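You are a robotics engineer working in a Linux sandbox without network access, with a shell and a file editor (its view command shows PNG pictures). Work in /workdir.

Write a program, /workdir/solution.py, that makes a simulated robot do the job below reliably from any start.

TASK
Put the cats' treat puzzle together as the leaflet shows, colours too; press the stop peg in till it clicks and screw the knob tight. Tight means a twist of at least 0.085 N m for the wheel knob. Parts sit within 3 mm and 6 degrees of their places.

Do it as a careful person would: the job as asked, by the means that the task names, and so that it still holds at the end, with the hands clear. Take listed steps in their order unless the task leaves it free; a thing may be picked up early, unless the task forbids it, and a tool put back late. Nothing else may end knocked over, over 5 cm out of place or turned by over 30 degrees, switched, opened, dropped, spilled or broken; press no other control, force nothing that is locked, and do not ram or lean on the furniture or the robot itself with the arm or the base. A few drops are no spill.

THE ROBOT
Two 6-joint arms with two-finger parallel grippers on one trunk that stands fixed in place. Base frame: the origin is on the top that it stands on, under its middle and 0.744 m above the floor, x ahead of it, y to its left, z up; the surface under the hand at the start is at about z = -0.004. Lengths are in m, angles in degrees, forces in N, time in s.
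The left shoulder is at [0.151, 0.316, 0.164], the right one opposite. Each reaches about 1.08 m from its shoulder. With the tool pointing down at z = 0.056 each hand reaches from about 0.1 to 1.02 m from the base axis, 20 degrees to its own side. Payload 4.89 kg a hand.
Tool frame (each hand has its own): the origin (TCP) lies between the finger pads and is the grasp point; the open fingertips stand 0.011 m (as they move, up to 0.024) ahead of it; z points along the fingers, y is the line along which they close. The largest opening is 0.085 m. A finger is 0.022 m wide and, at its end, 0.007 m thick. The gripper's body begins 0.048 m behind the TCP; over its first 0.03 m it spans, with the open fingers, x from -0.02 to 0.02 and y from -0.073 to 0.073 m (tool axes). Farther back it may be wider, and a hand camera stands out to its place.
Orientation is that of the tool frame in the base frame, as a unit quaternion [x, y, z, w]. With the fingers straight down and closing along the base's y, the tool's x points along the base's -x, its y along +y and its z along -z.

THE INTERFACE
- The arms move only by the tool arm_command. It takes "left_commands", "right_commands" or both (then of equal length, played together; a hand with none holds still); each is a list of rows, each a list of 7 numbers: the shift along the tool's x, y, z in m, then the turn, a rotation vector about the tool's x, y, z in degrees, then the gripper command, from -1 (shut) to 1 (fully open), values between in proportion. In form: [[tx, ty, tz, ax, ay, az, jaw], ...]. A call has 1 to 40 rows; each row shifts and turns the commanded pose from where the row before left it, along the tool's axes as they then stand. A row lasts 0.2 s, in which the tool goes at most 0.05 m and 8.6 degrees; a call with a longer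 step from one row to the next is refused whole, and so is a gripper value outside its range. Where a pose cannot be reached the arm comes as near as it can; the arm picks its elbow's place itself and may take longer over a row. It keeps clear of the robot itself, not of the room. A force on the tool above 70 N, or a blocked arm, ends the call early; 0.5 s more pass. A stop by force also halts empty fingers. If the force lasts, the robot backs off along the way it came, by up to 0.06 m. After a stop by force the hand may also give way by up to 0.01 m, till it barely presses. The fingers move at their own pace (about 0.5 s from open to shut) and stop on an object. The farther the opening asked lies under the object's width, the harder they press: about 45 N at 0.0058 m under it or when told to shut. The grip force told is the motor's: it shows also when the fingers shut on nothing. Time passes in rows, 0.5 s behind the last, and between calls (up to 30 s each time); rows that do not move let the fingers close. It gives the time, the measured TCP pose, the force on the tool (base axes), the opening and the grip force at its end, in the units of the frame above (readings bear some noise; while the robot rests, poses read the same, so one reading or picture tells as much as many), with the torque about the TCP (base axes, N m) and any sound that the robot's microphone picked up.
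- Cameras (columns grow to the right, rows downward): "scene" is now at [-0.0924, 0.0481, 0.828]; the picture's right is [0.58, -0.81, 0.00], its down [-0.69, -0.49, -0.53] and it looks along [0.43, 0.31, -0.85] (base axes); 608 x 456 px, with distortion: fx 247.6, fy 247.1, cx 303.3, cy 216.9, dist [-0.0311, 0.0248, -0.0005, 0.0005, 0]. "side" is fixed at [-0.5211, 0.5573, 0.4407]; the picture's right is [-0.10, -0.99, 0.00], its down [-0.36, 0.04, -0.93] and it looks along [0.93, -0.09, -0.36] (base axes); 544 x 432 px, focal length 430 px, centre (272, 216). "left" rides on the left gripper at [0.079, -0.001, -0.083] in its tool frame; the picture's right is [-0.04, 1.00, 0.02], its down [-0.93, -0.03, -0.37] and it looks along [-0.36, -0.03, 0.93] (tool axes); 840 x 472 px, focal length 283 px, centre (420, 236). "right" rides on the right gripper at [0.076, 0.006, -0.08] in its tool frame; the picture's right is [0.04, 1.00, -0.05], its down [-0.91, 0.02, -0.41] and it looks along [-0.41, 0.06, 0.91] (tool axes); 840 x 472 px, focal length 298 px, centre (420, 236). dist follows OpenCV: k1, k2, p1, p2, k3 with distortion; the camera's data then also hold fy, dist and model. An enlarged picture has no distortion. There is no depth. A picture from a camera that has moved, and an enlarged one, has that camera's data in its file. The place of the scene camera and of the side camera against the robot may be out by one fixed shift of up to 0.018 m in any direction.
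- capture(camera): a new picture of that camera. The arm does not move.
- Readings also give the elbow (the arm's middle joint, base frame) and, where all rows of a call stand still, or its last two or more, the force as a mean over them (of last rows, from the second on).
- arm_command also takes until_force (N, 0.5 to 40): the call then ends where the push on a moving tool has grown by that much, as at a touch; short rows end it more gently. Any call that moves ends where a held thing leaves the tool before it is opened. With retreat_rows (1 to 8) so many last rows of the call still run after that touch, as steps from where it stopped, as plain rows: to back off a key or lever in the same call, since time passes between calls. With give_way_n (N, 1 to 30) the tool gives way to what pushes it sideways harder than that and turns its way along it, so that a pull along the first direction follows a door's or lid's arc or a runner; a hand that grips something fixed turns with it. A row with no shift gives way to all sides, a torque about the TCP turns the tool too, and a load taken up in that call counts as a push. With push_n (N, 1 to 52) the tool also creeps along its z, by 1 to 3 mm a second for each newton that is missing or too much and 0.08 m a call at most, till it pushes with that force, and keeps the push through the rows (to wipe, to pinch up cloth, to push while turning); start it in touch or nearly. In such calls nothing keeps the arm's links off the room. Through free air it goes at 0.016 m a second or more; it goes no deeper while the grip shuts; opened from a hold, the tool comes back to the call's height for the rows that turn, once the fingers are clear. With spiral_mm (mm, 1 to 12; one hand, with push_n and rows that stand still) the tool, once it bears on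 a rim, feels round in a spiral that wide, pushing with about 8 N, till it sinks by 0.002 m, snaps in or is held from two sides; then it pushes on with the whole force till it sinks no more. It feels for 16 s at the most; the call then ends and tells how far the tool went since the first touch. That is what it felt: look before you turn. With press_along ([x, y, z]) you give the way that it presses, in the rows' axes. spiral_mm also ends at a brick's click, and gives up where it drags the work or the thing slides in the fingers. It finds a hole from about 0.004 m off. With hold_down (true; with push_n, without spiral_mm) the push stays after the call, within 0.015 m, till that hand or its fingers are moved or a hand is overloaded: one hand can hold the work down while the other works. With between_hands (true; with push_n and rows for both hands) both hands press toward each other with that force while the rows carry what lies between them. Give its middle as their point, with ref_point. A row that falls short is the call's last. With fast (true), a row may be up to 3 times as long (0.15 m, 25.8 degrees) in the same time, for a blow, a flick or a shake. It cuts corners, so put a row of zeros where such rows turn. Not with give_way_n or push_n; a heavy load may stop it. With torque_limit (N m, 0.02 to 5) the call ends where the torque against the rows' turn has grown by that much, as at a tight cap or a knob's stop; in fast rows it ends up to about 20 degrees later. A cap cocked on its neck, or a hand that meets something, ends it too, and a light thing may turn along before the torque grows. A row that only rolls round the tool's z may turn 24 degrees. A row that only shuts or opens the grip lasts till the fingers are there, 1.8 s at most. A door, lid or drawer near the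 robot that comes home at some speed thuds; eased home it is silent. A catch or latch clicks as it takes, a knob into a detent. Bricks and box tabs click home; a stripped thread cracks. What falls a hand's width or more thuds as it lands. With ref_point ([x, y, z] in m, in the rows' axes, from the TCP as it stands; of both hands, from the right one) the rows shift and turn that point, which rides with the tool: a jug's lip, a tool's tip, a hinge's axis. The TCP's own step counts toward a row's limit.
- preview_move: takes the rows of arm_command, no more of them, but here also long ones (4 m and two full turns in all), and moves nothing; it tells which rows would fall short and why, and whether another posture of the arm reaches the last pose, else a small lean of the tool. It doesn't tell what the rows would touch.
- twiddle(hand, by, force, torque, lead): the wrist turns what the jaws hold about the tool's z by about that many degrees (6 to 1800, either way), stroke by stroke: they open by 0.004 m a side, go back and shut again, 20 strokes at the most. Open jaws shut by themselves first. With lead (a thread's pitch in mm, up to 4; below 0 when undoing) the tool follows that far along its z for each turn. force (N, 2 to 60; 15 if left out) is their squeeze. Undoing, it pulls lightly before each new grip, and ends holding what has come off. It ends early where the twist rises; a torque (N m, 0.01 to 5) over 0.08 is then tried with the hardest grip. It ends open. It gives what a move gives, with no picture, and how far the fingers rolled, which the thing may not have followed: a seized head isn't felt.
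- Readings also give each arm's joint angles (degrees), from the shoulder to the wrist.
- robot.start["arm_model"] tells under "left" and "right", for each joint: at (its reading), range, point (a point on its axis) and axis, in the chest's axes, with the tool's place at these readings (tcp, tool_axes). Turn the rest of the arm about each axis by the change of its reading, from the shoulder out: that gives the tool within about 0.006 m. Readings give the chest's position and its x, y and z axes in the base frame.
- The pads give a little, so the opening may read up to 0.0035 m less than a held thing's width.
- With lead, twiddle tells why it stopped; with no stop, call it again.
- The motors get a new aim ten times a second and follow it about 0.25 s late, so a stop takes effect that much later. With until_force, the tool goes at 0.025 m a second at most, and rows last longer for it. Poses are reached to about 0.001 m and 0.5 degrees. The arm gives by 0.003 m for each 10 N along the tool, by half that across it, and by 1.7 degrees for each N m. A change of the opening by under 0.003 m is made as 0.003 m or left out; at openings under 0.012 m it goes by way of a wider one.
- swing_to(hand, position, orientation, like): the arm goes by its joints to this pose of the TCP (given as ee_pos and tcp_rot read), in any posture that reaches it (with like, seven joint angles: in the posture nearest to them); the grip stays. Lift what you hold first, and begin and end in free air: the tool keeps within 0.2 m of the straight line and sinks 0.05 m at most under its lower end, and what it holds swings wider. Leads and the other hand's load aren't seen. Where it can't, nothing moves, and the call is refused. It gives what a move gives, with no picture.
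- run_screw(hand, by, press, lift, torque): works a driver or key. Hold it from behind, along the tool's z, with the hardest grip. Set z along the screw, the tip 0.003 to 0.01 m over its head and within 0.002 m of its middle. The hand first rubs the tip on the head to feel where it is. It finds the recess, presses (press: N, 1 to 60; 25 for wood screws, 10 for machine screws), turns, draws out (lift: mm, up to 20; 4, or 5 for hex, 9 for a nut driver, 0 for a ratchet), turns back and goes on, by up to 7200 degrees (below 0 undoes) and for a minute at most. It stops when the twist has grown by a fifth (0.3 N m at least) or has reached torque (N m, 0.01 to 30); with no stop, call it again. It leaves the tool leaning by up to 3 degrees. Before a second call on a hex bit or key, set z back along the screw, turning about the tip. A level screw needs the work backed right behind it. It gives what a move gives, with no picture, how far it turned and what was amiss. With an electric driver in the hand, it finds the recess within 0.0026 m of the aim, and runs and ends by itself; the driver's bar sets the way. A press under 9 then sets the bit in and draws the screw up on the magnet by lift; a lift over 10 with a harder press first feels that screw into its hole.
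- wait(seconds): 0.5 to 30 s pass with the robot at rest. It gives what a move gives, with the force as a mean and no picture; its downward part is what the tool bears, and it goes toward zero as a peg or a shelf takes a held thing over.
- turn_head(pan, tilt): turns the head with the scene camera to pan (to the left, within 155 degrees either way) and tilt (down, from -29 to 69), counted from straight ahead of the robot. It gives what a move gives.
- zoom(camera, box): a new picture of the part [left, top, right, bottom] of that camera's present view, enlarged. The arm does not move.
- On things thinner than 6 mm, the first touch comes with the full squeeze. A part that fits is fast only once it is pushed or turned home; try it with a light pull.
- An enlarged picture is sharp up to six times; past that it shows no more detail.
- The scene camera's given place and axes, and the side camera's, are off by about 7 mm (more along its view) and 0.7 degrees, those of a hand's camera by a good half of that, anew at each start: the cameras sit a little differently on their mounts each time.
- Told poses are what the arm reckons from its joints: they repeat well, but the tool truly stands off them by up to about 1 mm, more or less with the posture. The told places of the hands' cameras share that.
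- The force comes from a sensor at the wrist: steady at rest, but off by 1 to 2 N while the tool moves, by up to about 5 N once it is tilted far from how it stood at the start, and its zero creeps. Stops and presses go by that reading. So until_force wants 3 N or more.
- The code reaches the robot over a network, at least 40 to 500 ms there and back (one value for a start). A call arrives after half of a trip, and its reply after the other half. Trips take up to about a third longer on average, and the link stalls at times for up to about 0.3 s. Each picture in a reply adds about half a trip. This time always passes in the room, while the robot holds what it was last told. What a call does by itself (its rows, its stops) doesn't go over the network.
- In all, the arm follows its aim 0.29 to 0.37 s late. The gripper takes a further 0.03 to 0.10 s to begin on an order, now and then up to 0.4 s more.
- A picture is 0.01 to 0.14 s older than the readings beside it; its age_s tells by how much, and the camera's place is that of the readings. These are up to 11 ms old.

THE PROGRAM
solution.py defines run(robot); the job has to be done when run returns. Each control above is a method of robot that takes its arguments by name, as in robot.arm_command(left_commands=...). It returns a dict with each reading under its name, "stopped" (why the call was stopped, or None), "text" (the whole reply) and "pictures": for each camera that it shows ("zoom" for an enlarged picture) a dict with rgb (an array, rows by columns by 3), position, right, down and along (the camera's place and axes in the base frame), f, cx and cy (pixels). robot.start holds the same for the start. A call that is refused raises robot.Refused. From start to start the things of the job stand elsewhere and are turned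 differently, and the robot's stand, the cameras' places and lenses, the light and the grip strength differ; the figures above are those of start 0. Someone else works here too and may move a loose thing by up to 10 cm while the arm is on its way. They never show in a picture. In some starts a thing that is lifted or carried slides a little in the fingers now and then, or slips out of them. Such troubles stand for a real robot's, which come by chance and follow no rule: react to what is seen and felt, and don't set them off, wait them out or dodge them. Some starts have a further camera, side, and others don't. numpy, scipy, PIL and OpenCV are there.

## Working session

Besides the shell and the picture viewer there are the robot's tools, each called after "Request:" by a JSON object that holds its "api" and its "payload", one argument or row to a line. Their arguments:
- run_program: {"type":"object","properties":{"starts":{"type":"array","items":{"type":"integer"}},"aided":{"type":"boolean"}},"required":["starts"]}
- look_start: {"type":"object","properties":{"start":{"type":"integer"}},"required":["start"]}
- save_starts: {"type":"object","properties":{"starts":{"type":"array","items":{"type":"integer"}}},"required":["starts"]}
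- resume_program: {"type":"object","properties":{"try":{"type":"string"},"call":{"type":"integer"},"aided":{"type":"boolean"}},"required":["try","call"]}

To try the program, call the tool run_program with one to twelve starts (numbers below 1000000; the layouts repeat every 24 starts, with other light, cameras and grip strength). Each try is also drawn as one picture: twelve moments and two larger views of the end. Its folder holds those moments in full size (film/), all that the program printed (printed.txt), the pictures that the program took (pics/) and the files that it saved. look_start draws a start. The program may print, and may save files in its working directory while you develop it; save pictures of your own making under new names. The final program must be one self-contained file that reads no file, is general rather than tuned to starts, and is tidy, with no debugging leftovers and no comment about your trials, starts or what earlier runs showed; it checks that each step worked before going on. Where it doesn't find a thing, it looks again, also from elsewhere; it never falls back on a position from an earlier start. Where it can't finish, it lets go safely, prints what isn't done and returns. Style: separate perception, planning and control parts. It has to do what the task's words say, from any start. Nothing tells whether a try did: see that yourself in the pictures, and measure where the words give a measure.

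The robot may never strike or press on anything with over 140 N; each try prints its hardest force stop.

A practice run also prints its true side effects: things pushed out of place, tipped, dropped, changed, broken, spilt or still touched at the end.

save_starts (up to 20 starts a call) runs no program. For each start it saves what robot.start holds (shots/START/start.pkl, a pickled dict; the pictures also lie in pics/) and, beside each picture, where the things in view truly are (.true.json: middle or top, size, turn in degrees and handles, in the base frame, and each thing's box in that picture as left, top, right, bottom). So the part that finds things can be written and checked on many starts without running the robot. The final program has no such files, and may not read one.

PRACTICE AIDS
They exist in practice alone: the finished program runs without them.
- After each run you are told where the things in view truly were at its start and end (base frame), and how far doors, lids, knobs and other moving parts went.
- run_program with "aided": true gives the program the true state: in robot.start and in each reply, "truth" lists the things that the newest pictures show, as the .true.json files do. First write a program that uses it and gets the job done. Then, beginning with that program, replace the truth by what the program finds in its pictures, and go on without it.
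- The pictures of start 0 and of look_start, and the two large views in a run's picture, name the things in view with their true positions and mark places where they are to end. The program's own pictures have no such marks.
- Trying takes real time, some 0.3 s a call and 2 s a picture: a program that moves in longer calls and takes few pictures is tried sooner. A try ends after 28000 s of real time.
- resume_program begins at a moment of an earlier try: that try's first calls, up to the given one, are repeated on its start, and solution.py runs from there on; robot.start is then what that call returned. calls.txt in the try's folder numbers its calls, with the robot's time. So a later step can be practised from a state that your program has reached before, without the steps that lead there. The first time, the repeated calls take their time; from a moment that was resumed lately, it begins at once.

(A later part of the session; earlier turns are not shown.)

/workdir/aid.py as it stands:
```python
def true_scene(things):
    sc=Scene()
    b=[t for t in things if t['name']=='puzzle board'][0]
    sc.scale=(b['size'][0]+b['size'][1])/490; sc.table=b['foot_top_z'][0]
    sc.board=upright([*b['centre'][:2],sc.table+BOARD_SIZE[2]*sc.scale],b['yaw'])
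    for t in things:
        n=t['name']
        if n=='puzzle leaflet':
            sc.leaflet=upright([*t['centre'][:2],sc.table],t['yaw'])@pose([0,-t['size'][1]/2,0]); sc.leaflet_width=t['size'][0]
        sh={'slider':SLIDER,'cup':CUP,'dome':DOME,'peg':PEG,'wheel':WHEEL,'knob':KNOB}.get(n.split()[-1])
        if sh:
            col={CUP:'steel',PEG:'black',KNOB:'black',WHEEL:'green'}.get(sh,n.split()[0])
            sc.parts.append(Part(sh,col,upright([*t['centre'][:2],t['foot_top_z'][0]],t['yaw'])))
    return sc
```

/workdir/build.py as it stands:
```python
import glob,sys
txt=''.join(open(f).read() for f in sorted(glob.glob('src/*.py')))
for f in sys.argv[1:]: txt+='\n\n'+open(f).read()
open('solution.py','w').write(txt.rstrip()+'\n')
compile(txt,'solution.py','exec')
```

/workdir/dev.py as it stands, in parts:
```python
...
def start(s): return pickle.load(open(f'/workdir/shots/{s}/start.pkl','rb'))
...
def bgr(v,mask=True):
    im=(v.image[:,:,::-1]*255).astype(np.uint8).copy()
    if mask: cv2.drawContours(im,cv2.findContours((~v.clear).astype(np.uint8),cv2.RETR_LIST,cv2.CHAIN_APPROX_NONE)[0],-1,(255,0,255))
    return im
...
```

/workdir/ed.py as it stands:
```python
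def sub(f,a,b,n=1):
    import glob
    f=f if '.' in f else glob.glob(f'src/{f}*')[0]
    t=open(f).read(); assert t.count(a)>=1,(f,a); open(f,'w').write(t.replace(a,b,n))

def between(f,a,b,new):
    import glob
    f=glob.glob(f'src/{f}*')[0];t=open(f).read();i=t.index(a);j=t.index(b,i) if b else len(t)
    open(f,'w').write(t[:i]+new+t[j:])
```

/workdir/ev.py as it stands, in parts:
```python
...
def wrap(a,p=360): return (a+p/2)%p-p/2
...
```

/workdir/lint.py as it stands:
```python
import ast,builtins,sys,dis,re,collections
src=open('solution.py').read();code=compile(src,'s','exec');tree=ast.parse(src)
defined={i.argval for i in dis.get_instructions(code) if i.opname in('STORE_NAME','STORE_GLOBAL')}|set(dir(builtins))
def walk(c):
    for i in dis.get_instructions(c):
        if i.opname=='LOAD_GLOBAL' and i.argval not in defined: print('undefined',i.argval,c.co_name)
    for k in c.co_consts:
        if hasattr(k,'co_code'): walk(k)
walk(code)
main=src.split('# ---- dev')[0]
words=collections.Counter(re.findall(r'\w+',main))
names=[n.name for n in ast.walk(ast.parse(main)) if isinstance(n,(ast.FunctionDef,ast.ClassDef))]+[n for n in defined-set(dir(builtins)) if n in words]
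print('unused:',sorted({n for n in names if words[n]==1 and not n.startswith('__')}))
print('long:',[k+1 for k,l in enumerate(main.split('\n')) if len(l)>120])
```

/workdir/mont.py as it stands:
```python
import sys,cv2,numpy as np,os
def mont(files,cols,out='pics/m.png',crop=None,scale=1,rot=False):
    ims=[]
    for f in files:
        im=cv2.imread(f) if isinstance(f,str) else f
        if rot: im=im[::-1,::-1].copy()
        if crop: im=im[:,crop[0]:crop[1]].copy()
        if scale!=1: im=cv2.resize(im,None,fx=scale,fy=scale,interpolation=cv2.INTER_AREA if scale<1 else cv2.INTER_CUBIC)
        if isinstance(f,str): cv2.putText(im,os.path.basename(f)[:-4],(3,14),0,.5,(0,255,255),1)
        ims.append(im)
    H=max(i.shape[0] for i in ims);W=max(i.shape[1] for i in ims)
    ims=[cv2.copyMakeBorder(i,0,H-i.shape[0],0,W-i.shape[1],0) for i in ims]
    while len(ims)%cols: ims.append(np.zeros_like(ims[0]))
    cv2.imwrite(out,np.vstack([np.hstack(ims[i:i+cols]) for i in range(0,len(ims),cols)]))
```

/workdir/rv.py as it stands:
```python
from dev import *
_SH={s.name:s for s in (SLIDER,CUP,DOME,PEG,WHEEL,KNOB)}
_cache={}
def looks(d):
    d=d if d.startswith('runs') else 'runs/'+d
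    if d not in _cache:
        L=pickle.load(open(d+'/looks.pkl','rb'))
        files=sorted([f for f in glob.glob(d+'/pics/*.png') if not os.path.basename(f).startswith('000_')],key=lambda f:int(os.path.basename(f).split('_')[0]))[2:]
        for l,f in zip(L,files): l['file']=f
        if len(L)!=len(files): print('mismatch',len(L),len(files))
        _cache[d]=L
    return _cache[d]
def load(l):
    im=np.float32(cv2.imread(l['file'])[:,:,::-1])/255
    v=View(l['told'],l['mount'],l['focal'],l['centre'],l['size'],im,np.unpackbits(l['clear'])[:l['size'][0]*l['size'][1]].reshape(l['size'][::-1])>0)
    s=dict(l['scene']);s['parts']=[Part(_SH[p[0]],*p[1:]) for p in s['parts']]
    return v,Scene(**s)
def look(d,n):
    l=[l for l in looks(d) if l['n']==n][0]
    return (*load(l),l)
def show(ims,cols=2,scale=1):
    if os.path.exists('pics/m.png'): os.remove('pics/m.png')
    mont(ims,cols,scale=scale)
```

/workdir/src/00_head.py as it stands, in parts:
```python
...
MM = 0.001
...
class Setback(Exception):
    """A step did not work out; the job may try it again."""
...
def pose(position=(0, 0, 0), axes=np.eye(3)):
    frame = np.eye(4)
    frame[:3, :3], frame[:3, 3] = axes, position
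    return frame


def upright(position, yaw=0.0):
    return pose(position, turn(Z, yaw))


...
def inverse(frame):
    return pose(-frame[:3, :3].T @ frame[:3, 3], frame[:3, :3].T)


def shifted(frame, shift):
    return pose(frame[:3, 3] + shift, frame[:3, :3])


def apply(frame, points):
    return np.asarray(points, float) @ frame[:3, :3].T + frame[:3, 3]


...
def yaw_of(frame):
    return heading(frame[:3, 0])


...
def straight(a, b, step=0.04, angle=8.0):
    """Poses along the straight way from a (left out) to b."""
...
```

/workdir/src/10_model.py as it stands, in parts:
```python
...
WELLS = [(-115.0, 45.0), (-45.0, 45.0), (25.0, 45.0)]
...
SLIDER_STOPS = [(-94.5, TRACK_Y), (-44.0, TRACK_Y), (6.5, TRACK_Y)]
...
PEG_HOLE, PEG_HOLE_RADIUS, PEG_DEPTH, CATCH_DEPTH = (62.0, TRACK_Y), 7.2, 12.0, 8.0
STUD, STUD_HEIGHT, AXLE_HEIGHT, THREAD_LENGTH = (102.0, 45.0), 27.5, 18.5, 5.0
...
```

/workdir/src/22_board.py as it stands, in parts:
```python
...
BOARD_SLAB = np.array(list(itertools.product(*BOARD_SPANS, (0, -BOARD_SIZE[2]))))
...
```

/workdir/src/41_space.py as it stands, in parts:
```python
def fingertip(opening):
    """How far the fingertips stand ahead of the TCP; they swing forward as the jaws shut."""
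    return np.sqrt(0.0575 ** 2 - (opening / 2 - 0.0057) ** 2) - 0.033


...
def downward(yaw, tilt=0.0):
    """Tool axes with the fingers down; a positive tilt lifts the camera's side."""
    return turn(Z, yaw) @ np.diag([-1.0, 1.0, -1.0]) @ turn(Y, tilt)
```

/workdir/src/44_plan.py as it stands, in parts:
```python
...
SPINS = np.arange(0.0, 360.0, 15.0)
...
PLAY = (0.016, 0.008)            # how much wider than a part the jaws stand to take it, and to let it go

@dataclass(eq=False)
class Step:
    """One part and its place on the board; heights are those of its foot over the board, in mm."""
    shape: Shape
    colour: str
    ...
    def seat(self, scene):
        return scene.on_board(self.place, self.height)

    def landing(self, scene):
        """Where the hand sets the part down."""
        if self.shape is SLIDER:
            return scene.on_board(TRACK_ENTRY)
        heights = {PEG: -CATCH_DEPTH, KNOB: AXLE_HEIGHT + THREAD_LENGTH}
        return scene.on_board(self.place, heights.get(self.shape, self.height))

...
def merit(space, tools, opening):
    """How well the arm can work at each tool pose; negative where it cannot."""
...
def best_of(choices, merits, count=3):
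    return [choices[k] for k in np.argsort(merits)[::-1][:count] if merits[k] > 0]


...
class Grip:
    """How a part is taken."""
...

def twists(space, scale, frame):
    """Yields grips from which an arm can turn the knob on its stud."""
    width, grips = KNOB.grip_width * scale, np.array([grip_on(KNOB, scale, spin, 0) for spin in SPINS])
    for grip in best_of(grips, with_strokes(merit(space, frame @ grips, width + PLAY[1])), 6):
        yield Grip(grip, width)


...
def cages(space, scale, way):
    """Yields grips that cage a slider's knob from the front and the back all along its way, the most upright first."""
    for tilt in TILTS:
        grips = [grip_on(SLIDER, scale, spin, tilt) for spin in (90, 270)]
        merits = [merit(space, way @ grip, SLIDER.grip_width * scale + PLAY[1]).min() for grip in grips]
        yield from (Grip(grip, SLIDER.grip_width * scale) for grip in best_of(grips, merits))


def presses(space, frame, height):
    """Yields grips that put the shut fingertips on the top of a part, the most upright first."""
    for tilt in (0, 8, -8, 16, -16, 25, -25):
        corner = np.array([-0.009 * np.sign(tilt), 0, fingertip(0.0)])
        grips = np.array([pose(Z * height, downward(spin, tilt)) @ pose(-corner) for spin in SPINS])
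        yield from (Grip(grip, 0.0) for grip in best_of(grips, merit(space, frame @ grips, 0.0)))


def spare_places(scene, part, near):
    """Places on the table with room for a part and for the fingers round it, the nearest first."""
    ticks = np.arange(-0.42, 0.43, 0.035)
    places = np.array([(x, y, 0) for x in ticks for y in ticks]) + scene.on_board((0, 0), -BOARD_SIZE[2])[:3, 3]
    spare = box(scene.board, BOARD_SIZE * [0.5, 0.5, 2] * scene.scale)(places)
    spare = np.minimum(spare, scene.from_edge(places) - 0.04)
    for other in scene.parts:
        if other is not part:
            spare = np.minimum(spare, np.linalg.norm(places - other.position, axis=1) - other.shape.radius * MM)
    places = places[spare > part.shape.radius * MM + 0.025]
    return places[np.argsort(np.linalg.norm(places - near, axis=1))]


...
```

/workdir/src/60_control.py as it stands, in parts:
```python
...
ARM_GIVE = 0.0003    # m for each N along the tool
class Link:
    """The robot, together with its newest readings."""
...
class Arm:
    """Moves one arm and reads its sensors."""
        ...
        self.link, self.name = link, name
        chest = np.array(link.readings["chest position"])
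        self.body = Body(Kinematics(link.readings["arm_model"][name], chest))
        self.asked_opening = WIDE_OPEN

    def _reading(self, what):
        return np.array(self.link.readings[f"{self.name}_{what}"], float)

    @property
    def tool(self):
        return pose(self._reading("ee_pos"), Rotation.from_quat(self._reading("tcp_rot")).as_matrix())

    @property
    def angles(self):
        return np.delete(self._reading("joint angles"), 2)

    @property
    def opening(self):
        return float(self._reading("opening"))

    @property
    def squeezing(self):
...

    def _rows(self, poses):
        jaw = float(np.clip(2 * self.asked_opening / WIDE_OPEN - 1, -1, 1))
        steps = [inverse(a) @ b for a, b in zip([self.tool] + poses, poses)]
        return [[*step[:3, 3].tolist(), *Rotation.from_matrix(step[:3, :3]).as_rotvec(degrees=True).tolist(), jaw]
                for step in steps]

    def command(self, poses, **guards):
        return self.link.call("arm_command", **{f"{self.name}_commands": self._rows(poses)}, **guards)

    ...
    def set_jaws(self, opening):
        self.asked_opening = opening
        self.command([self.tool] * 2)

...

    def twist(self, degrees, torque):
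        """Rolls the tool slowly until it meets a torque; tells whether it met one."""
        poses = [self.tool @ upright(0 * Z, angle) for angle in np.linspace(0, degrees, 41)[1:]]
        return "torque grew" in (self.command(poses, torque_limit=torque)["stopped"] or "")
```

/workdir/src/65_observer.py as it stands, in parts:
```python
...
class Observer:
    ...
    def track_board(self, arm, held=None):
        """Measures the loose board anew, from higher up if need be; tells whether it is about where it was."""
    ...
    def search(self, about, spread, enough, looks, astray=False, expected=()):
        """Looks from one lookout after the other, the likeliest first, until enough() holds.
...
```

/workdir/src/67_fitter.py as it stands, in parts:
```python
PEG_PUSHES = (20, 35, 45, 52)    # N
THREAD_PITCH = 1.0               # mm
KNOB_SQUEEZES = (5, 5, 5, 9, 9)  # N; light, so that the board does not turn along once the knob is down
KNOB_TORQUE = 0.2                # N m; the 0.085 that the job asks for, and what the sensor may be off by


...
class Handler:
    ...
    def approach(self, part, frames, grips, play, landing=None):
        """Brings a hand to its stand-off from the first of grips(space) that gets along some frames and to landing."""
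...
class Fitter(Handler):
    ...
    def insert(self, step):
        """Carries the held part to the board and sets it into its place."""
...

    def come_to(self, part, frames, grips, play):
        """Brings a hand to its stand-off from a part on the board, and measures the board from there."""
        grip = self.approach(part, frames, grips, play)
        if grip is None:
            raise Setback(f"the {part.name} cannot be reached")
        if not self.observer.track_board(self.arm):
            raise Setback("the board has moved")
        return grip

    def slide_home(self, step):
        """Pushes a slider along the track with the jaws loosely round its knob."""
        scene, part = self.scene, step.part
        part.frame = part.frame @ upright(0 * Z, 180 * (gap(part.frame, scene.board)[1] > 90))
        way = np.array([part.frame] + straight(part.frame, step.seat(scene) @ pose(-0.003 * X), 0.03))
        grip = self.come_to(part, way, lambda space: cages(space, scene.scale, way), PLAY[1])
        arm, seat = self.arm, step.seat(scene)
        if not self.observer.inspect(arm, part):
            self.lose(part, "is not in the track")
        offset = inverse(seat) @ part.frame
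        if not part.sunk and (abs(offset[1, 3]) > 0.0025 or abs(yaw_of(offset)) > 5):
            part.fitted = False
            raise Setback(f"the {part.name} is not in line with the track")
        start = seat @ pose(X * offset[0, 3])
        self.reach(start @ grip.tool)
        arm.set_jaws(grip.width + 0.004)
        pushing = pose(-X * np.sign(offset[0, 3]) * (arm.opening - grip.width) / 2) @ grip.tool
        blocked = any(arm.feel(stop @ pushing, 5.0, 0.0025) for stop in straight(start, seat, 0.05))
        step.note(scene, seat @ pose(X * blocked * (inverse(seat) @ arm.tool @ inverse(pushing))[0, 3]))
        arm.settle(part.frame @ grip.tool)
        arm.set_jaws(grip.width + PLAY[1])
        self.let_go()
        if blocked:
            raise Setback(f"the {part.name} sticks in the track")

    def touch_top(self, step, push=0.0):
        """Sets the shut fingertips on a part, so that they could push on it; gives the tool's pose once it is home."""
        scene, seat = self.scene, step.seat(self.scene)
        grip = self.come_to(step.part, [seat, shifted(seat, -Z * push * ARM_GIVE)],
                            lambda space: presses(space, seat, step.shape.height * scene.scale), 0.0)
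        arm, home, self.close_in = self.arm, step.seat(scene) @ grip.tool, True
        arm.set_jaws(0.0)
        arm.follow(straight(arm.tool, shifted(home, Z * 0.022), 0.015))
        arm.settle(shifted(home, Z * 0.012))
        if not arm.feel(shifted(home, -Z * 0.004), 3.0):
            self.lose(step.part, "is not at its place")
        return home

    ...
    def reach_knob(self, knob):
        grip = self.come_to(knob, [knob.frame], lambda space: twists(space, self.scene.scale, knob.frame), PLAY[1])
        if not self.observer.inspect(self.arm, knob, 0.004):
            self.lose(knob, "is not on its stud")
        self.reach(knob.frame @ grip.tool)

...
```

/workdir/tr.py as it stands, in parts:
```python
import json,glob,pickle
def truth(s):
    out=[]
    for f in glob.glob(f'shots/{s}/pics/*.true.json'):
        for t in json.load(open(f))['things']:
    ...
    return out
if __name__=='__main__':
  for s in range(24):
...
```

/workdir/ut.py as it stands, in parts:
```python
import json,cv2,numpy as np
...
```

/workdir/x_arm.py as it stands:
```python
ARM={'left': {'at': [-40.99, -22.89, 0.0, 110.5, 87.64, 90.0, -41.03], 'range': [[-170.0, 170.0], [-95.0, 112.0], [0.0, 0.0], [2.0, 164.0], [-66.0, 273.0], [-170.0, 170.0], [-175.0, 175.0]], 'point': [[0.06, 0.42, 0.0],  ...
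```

```bash
cd /workdir && cat > x_test.py <<'E'
def run(robot):
    robot.start.setdefault('arm_model',ARM)
    link=Link(robot);arm=Arm(link,'left');arm.asked_opening=arm.opening
    def st(tag,r):
        T=robot.capture(camera='left')['truth']
        print(tag,'tq',r['left_ft_torque'][2],'yaw %.1f'%yaw_of(arm.tool),[t['yaw'] for t in T if t['name'] in('puzzle board','wheel knob')],*re.findall('heard.*',r['text']))
    st('start',link.readings)
    arm.set_jaws(0.038);st('open',link.readings)
    arm.set_jaws(0.019);st('shut',link.readings)
    for k in range(4):
        r=arm.command([arm.tool@upright(0*Z,a) for a in (0.7,1.4)]);st('on',r)
    for k in range(6):
        r=arm.command([arm.tool@upright(0*Z,-a) for a in (2,4,6,8)]);st('undo',r)
    for k in range(11):
        r=arm.command([arm.tool@upright(0*Z,a) for a in (1,2,3,4,4.5)]);st('on',r)
E
python3 build.py x_arm.py x_test.py
```

```text
(no output)
```

Request:
{"api": "resume_program", "payload": {
  "try": "026_start34",
  "call": 467,
  "aided": true
}}

```text
start 34: the program ran to its end; ended at 728 s after 47 calls; force stops 0; side effects: tp knob is still touched; picture: runs/029_start34/film.png
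truly, at the start (base frame, m): puzzle board middle [0.245, 0.055, 0.019], turned -90.0 degrees; red slider middle [0.048, -0.106, 0.01], turned -82.0 degrees; treat cup middle [0.268, 0.502, 0.008], turned -124.0 degrees; red dome middle [0.337, 0.256, 0.011], turned -136.0 degrees; blue slider middle [0.182, -0.189, 0.01], turned -79.0 degrees; treat cup middle [0.208, 0.307, 0.008], turned -101.0 degrees; blue dome middle [0.264, -0.183, 0.011], turned -72.0 degrees; yellow slider middle [0.105, 0.178, 0.01], turned -101.0 degrees; treat cup middle [0.211, 0.402, 0.008], turned -68.0 degrees; yellow dome middle [0.239, -0.252, 0.011], turned -132.0 degrees; treat wheel middle [0.35, -0.218, 0.003], turned -104.0 degrees; stop peg middle [0.364, 0.4, 0.008], turned -119.0 degrees; wheel knob middle [0.08, -0.292, 0.002], turned -92.0 degrees; puzzle leaflet middle [0.606, 0.056, 0.128], turned -90.0 degrees
truly, at the end (base frame, m): puzzle board middle [0.273, 0.063, 0.019], turned -106.0 degrees; red slider middle [0.25, 0.161, 0.035], turned -104.0 degrees; treat cup middle [0.325, 0.093, 0.022], turned 160.0 degrees; red dome middle [0.324, 0.093, 0.046], turned 178.0 degrees; blue slider middle [0.238, 0.115, 0.035], turned -104.0 degrees; treat cup middle [0.344, 0.157, 0.022], turned -117.0 degrees; blue dome middle [0.307, 0.029, 0.046], turned -72.0 degrees; yellow slider middle [0.225, 0.07, 0.035], turned -104.0 degrees; treat cup middle [0.307, 0.029, 0.022], turned -129.0 degrees; yellow dome middle [0.344, 0.157, 0.046], turned -118.0 degrees; treat wheel middle [0.288, -0.041, 0.027], turned -105.0 degrees; stop peg middle [0.211, 0.019, 0.022], turned 112.0 degrees; wheel knob middle [0.288, -0.042, 0.044], turned -52.0 degrees; puzzle leaflet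 middle [0.606, 0.056, 0.128], turned -90.0 degrees
start tq 0.16 yaw 56.3 [-101.0, -46.0]
open tq 0.02 yaw 56.3 [-101.0, -46.0]
shut tq 0.0 yaw 56.3 [-101.0, -46.0]
on tq 0.45 yaw 55.5 [-101.0, -47.0]
on tq 0.51 yaw 54.4 [-101.0, -47.0]
on tq 0.51 yaw 53.0 [-102.0, -48.0]
on tq 0.33 yaw 51.2 [-104.0, -49.0]
undo tq -0.03 yaw 58.3 [-104.0, -42.0]
undo tq 0.0 yaw 66.7 [-104.0, -35.0]
undo tq 0.01 yaw 74.7 [-104.0, -27.0]
undo tq 0.0 yaw 82.7 [-104.0, -19.0]
undo tq 0.02 yaw 90.6 [-103.0, -12.0]
undo tq 0.01 yaw 98.5 [-103.0, -4.0]
on tq 0.01 yaw 94.1 [-103.0, -9.0]
on tq 0.03 yaw 89.8 [-103.0, -13.0]
on tq 0.02 yaw 85.1 [-103.0, -18.0]
on tq 0.02 yaw 80.5 [-103.0, -22.0]
on tq 0.05 yaw 76.4 [-103.0, -26.0]
on tq 0.06 yaw 71.8 [-103.0, -31.0]
on tq 0.08 yaw 67.2 [-103.0, -36.0]
on tq 0.11 yaw 62.5 [-103.0, -40.0]
on tq 0.08 yaw 58.4 [-103.0, -44.0]
on tq 0.15 yaw 53.7 [-103.0, -49.0]
on tq 0.43 yaw 50.1 [-106.0, -52.0]
```

Request:
{"api": "resume_program", "payload": {
  "try": "026_start17",
  "call": 470,
  "aided": true
}}

```text
start 17: the program ran to its end; ended at 997 s after 47 calls; force stops 0; side effects: tp knob is still touched; picture: runs/030_start17/film.png
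truly, at the start (base frame, m): puzzle board middle [0.388, 0.351, 0.024], turned -126.0 degrees; blue slider middle [0.208, 0.212, 0.014], turned -131.0 degrees; treat cup middle [0.143, 0.15, 0.012], turned -111.0 degrees; blue dome middle [0.575, 0.489, 0.014], turned -144.0 degrees; yellow slider middle [0.329, 0.541, 0.014], turned -153.0 degrees; treat cup middle [0.405, 0.62, 0.012], turned -137.0 degrees; yellow dome middle [0.501, 0.577, 0.014], turned -144.0 degrees; red slider middle [0.147, 0.286, 0.014], turned -106.0 degrees; treat cup middle [0.415, 0.779, 0.012], turned -122.0 degrees; red dome middle [0.541, 0.698, 0.014], turned -141.0 degrees; treat wheel middle [0.277, 0.147, 0.005], turned -140.0 degrees; stop peg middle [0.19, 0.056, 0.012], turned -136.0 degrees; wheel knob middle [0.048, 0.164, 0.005], turned -148.0 degrees; puzzle leaflet middle [0.634, 0.229, 0.129], turned -117.0 degrees
truly, at the end (base frame, m): puzzle board middle [0.403, 0.347, 0.024], turned -135.0 degrees; blue slider middle [0.436, 0.455, 0.041], turned -135.0 degrees; treat cup middle [0.523, 0.4, 0.026], turned -50.0 degrees; blue dome middle [0.47, 0.347, 0.054], turned -128.0 degrees; yellow slider middle [0.398, 0.418, 0.041], turned -135.0 degrees; treat cup middle [0.471, 0.347, 0.026], turned 178.0 degrees; yellow dome middle [0.417, 0.294, 0.054], turned -175.0 degrees; red slider middle [0.36, 0.379, 0.041], turned -134.0 degrees; treat cup middle [0.418, 0.294, 0.026], turned 178.0 degrees; red dome middle [0.524, 0.399, 0.054], turned -169.0 degrees; treat wheel middle [0.361, 0.236, 0.033], turned -135.0 degrees; stop peg middle [0.319, 0.337, 0.027], turned -66.0 degrees; wheel knob middle [0.36, 0.236, 0.052], turned 85.0 degrees; puzzle leaflet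 middle [0.634, 0.229, 0.129], turned -117.0 degrees
start tq 0.09 yaw 102.5 [-129.0, 91.0]
open tq 0.0 yaw 102.5 [-129.0, 91.0]
shut tq 0.05 yaw 102.6 [-129.0, 91.0]
on tq 0.69 yaw 102.1 [-129.0, 90.0]
on tq 1.01 yaw 101.4 [-129.0, 90.0]
on tq 0.75 yaw 99.4 [-131.0, 88.0]
on tq 0.9 yaw 98.5 [-132.0, 88.0]
undo tq -0.08 yaw 104.5 [-132.0, 94.0]
undo tq -0.04 yaw 112.4 [-132.0, 102.0]
undo tq 0.0 yaw 120.7 [-132.0, 109.0]
undo tq 0.0 yaw 128.7 [-132.0, 117.0]
undo tq 0.0 yaw 136.7 [-132.0, 125.0]
undo tq 0.0 yaw 144.7 [-132.0, 132.0]
on tq 0.0 yaw 140.3 [-132.0, 128.0]
on tq 0.01 yaw 135.7 [-132.0, 123.0]
on tq 0.0 yaw 131.6 [-132.0, 119.0]
on tq 0.01 yaw 126.9 [-132.0, 114.0]
on tq 0.02 yaw 122.4 [-132.0, 110.0]
on tq 0.03 yaw 117.9 [-132.0, 105.0]
on tq 0.04 yaw 113.4 [-132.0, 101.0]
on tq 0.05 yaw 109.0 [-132.0, 96.0]
on tq 0.06 yaw 104.4 [-132.0, 92.0]
on tq 0.39 yaw 100.6 [-132.0, 88.0]
on tq 0.93 yaw 97.0 [-135.0, 85.0]
```

```bash
cd /workdir && python3 - <<'E'
from ed import *
sub('44','''def twists(space, scale, frame):''','''def twists(space, scale, way):''')
sub('44','merit(space, frame @ grips, width + PLAY[1])), 6)','merit(space, way[0] @ grips, width + PLAY[1])), 6)')
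between('44','def presses(','def spare_places(','''def presses(space, _, way):
    """Yields grips that put the shut fingertips on a top face, the most upright first."""
    for tilt in (0, 8, -8, 16, -16, 25, -25):
        corner = np.array([-0.009 * np.sign(tilt), 0, fingertip(0.0)])
        grips = np.array([pose(axes=downward(spin, tilt)) @ pose(-corner) for spin in SPINS])
        yield from (Grip(grip, 0.0) for grip in best_of(grips, merit(space, way[0] @ grips, 0.0)))


''')
sub('44','''    def landing(self, scene):''','''    def top(self, scene):
        """The middle of the part's top once it is home."""
        return scene.on_board(self.place, self.height + self.shape.height)

    def landing(self, scene):''')
between('67','    def come_to(','    def slide_home(','''    def come_to(self, part, way, grips, play):
        """Brings a hand to its stand-off from a part that is to go some way on the board, and measures the board."""
        scene, on_board = self.scene, inverse(self.scene.board) @ np.array(way)
        for _ in range(3):
            grip = self.approach(part, scene.board @ on_board,
                                 lambda space: grips(space, scene.scale, scene.board @ on_board), play)
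            if grip is None:
                raise Setback(f"the {part.name} cannot be reached")
            if self.observer.track_board(self.arm):
                return grip
        raise Setback("the board does not stay put")

''')
sub('67','''        way = np.array([part.frame] + straight(part.frame, step.seat(scene) @ pose(-0.003 * X), 0.03))
        grip = self.come_to(part, way, lambda space: cages(space, scene.scale, way), PLAY[1])''','''        way = [part.frame] + straight(part.frame, step.seat(scene) @ pose(-0.003 * X), 0.03)
        grip = self.come_to(part, way, cages, PLAY[1])''')
between('67','        scene, seat = self.scene, step.seat(self.scene)\n','        arm.set_jaws(0.0)\n','''        top = step.top(self.scene)
        grip = self.come_to(step.part, [top, shifted(top, -Z * push * ARM_GIVE)], presses, 0.0)
        arm, home, self.close_in = self.arm, step.top(self.scene) @ grip.tool, True
''')
sub('67','''[knob.frame], lambda space: twists(space, self.scene.scale, knob.frame), PLAY[1])''','''[knob.frame], twists, PLAY[1])''')
between('67','PEG_PUSHES','\n\n@dataclass\nclass Hold','''PEG_PUSHES = (20, 35, 45, 52)                 # N
THREAD_PITCH = 1.0                            # mm
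KNOB_SQUEEZES = (2.5, 2.5, 2.5, 4, 4, 6, 9)   # N; light, so that the board does not turn along once the knob is down
KNOB_TORQUE = 0.2                             # N m; the 0.085 that the job asks for, and what the sensor may be off by
''')
between('60','    def twist(',None,'''    def twist(self, degrees, torque):
        """Rolls the tool slowly until it meets about a torque; tells whether it met one."""
        before, poses = self.torque, [self.tool @ upright(0 * Z, angle) for angle in np.linspace(0, degrees, 41)[1:]]
        stopped = self.command(poses, torque_limit=torque)["stopped"] or ""
        return "torque grew" in stopped or self.torque - before > 0.85 * torque


''')
sub('60','''    def _rows(self''','''    @property
    def torque(self):
        """What resists a roll of the tool about its z."""
        return -self._reading("ft_torque") @ self.tool[:3, 2]

    def _rows(self''')
E
python3 build.py x_log.py; python3 lint.py; python3 - <<'E'
import sys; sys.path.insert(0,'/workdir')
from rv import *
ims=[]
for n in (505,508,519):
    v,sc,l=look('026_start17',n); ims.append(bgr(v))
    print(n,apply(inverse(sc.leaflet),apply(sc.board,BOARD_SLAB*sc.scale))[::2])
show(ims,3,0.6)
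E
```

```text
unused: ['run']
long: []
505 [[-0.182 -0.218  0.028]
 [-0.125 -0.024  0.028]
 [ 0.125 -0.308  0.028]
 [ 0.181 -0.113  0.028]]
508 [[-0.186 -0.197  0.028]
 [-0.115 -0.007  0.028]
 [ 0.113 -0.309  0.028]
 [ 0.184 -0.119  0.028]]
519 [[-0.186 -0.196  0.028]
 [-0.114 -0.006  0.028]
 [ 0.113 -0.308  0.028]
 [ 0.184 -0.119  0.028]]
```

View /workdir/pics/m.png

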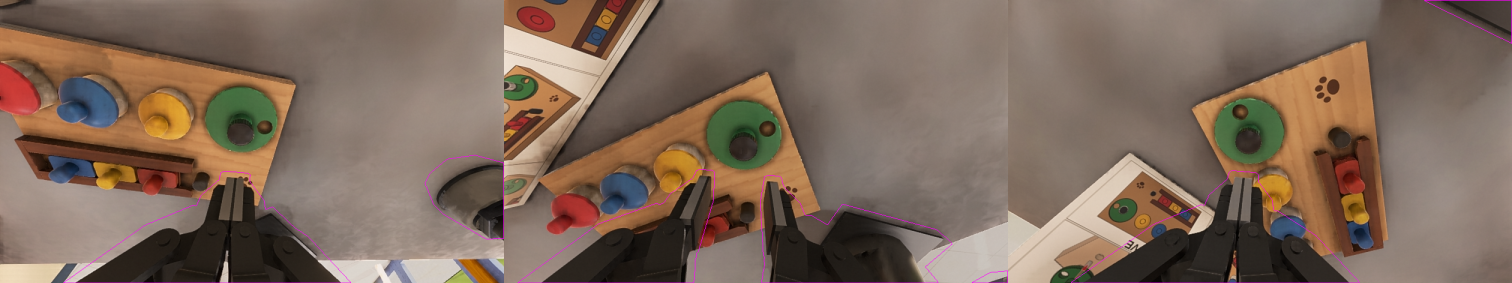

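```bash
cd /workdir && python3 build.py x_log.py && python3 lint.py && grep -n "KNOB_SQUEEZES\|def come_to\|def torque\|def top" solution.py && tail -22 src/60_control.py
```

```text
unused: ['run']
long: []
219:    def toppled(self):
1320:    def top(self, scene):
1607:    def torque(self):
1971:KNOB_SQUEEZES = (2.5, 2.5, 2.5, 4, 4, 6, 9)   # N; light, so that the board does not turn along once the knob is down
2185:            self.turn_knob(step.part, 360, KNOB_SQUEEZES[0])
2188:    def come_to(self, part, way, grips, play):
2279:        tight = any(self.tighten(step.part, squeeze) for squeeze in KNOB_SQUEEZES)
        self.asked_opening = opening
        self.command([self.tool] * 2)

    def twiddle(self, degrees, squeeze, pitch):
        """Rolls a thing along its thread until the twist is as much as the squeeze bears; gives the angle rolled."""
        reply = self.link.call("twiddle", hand=self.name, by=degrees, force=squeeze, torque=0.008 * squeeze,
                               lead=float(np.sign(degrees) * pitch))
        self.asked_opening = self.opening
        return np.sign(degrees) * abs(reply["fingers rolled"])

    def unwind(self, wrist):
        """Rolls the tool until the last joint stands at an angle."""
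        spin = (wrist - self.angles[5]) * self.body.kinematics.side
        self.follow([self.tool @ upright(0 * Z, angle) for angle in np.linspace(0, spin, int(abs(spin) / 15) + 2)])

    def twist(self, degrees, torque):
        """Rolls the tool slowly until it meets about a torque; tells whether it met one."""
        before, poses = self.torque, [self.tool @ upright(0 * Z, angle) for angle in np.linspace(0, degrees, 41)[1:]]
        stopped = self.command(poses, torque_limit=torque)["stopped"] or ""
        return "torque grew" in stopped or self.torque - before > 0.85 * torque
```

```bash
cd /workdir && cat > judge.py <<'E'
"""judge.py RUN : offsets of all parts from their seats, from the truth of an aided run's last wide picture"""
from dev import *
import sys
def judge(T,scale,colours=None):
    g=lambda n:[t for t in T if t['name'].endswith(n)]
    b=g('board')[0];F=upright([*b['centre'][:2],0],b['yaw'])
    loc=lambda t:apply(inverse(F),t['centre'])[:2]/MM
    s=scale/MM
    fixed=[(t,min(WELLS,key=lambda w:np.linalg.norm(loc(t)-np.multiply(w,s)))) for t in g('cup')]+[(t,STUD) for t in g('knob')]+[(t,PEG_HOLE) for t in g('peg')]+[(b,(0,0))]
    F0=F
    def res(x): return np.concatenate([apply(inverse(F0@upright([x[0]*MM,x[1]*MM,0],x[2])),t['centre'])[:2]/MM-np.multiply(w,s) for t,w in fixed])
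    x=least_squares(res,np.zeros(3),loss='cauchy').x;F=F0@upright([x[0]*MM,x[1]*MM,0],x[2])
    out=[];order=[]
    top=b['centre'][2]-0.75*scale
    for n,places,h,per in (('slider',SLIDER_STOPS,17.2,180),('peg',[PEG_HOLE],3,0),('cup',WELLS,3,0),('dome',WELLS,29.2,0),('wheel',[STUD],9,360),('knob',[STUD],27,0)):
        P=sorted(g(n),key=lambda t:loc(t)[0])
        if len(P)!=len(places): out.append(n+' MISSING');continue
        d=[np.linalg.norm(loc(t)-np.multiply(w,s)) for t,w in zip(P,places)]
        z=[(t['centre'][2]-top)/MM-h*s for t in P]
        y=[abs(wrap(t['yaw']-yaw_of(F),per)) if per else 0 for t in P]
        tl=[t.get('tilt',0) or 0 for t in P]
        bad=max(d)>2.2 or max(np.abs(z))>1.6 or max(y)>4.5 or max(tl)>3
        out.append('%s %.1f z%+.1f%s%s'%(n,max(d),max(z,key=abs),' %.0f°'%max(y) if per else '',' !!!' if bad else ''))
        if n in('slider','dome'): order.append([t['name'].split()[0] for t in P])
    return ' | '.join(out)+' '+'/'.join(''.join(c[0] for c in o) for o in order)+('' if colours is None or tuple(order)==tuple(colours) else ' COLOURS!!!')
if __name__=='__main__':
    for d in sorted(glob.glob('runs/'+sys.argv[1]+'*')):
        L=pickle.load(open(d+'/looks.pkl','rb'))
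        l=max(L[-14:],key=lambda l:(len(l['truth'] or []),l['n']))
        m=re.search(r'read_leaflet +(\(.*\))',open(d+'/log.txt').read())
        print(d[9:],judge(l['truth'],l['scene']['scale'],m and eval(m.group(1))))
E
python3 judge.py 026
```

```text
start17 slider 0.9 z-0.5 0° | peg 0.5 z+0.6 | cup 0.6 z-0.4 | dome 1.2 z-0.3 | wheel 0.2 z+0.2 1° | knob 0.2 z+0.1 byr/rby
start19 slider 1.0 z-0.5 2° | peg 0.4 z-0.1 | cup 1.2 z-0.1 | dome 1.2 z-0.9 | wheel 0.4 z+0.2 1° | knob 0.4 z+0.2 byr/rby
start22 slider 0.6 z-0.3 2° | peg 0.4 z-0.1 | cup 0.8 z-0.1 | dome 1.6 z-1.5 | wheel 1.0 z-0.7 0° | knob 0.3 z-0.5 byr/rby
start24 slider 0.9 z-0.3 2° | peg 0.6 z-0.4 | cup 1.3 z-0.4 | dome 0.6 z-0.9 | wheel 0.9 z-0.7 1° | knob 0.9 z-0.5 byr/rby
start25 slider 0.9 z-0.3 2° | peg 0.4 z+0.6 | cup 0.8 z-0.4 | dome 1.0 z-0.9 | wheel 0.3 z+0.3 0° | knob 0.3 z+0.5 ybr/ryb
start26 slider 0.9 z-0.3 3° | peg 0.1 z-0.4 | cup 0.5 z-0.4 | dome 1.1 z-0.9 | wheel 0.6 z-0.7 0° | knob 0.6 z-0.6 byr/rby
start27 slider 1.1 z-0.1 1° | peg 0.2 z+0.7 | cup 0.5 z-0.3 | dome 0.7 z-0.6 | wheel 0.0 z+0.4 0° | knob 0.0 z+0.7 byr/rby
start28 slider 1.0 z+0.5 3° | peg 0.3 z+0.9 | cup 0.6 z-0.1 | dome 1.0 z-0.8 | wheel 0.3 z+0.2 0° | knob 0.3 z+0.3 byr/rby
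start31 slider 1.3 z+0.2 2° | peg 0.3 z+0.8 | cup 1.0 z-0.2 | dome 0.5 z-0.4 | wheel 0.4 z+0.1 0° | knob 0.4 z-0.3 byr/rby
start33 slider 1.7 z-0.0 2° | peg 0.3 z+0.8 | cup 0.7 z-0.2 | dome 0.7 z-0.7 | wheel 0.8 z-0.0 0° | knob 0.9 z+0.4 byr/rby
start34 slider 0.9 z+0.5 2° | peg 0.5 z+0.9 | cup 1.4 z+0.9 | dome 1.2 z+0.1 | wheel 0.4 z+0.2 1° | knob 0.4 z+0.2 rby/yrb
start35 slider 1.5 z-0.4 1° | peg 0.7 z+0.6 | cup 0.4 z+0.6 | dome 0.7 z-0.1 | wheel 1.1 z+0.3 0° | knob 0.2 z+0.2 byr/rby
```

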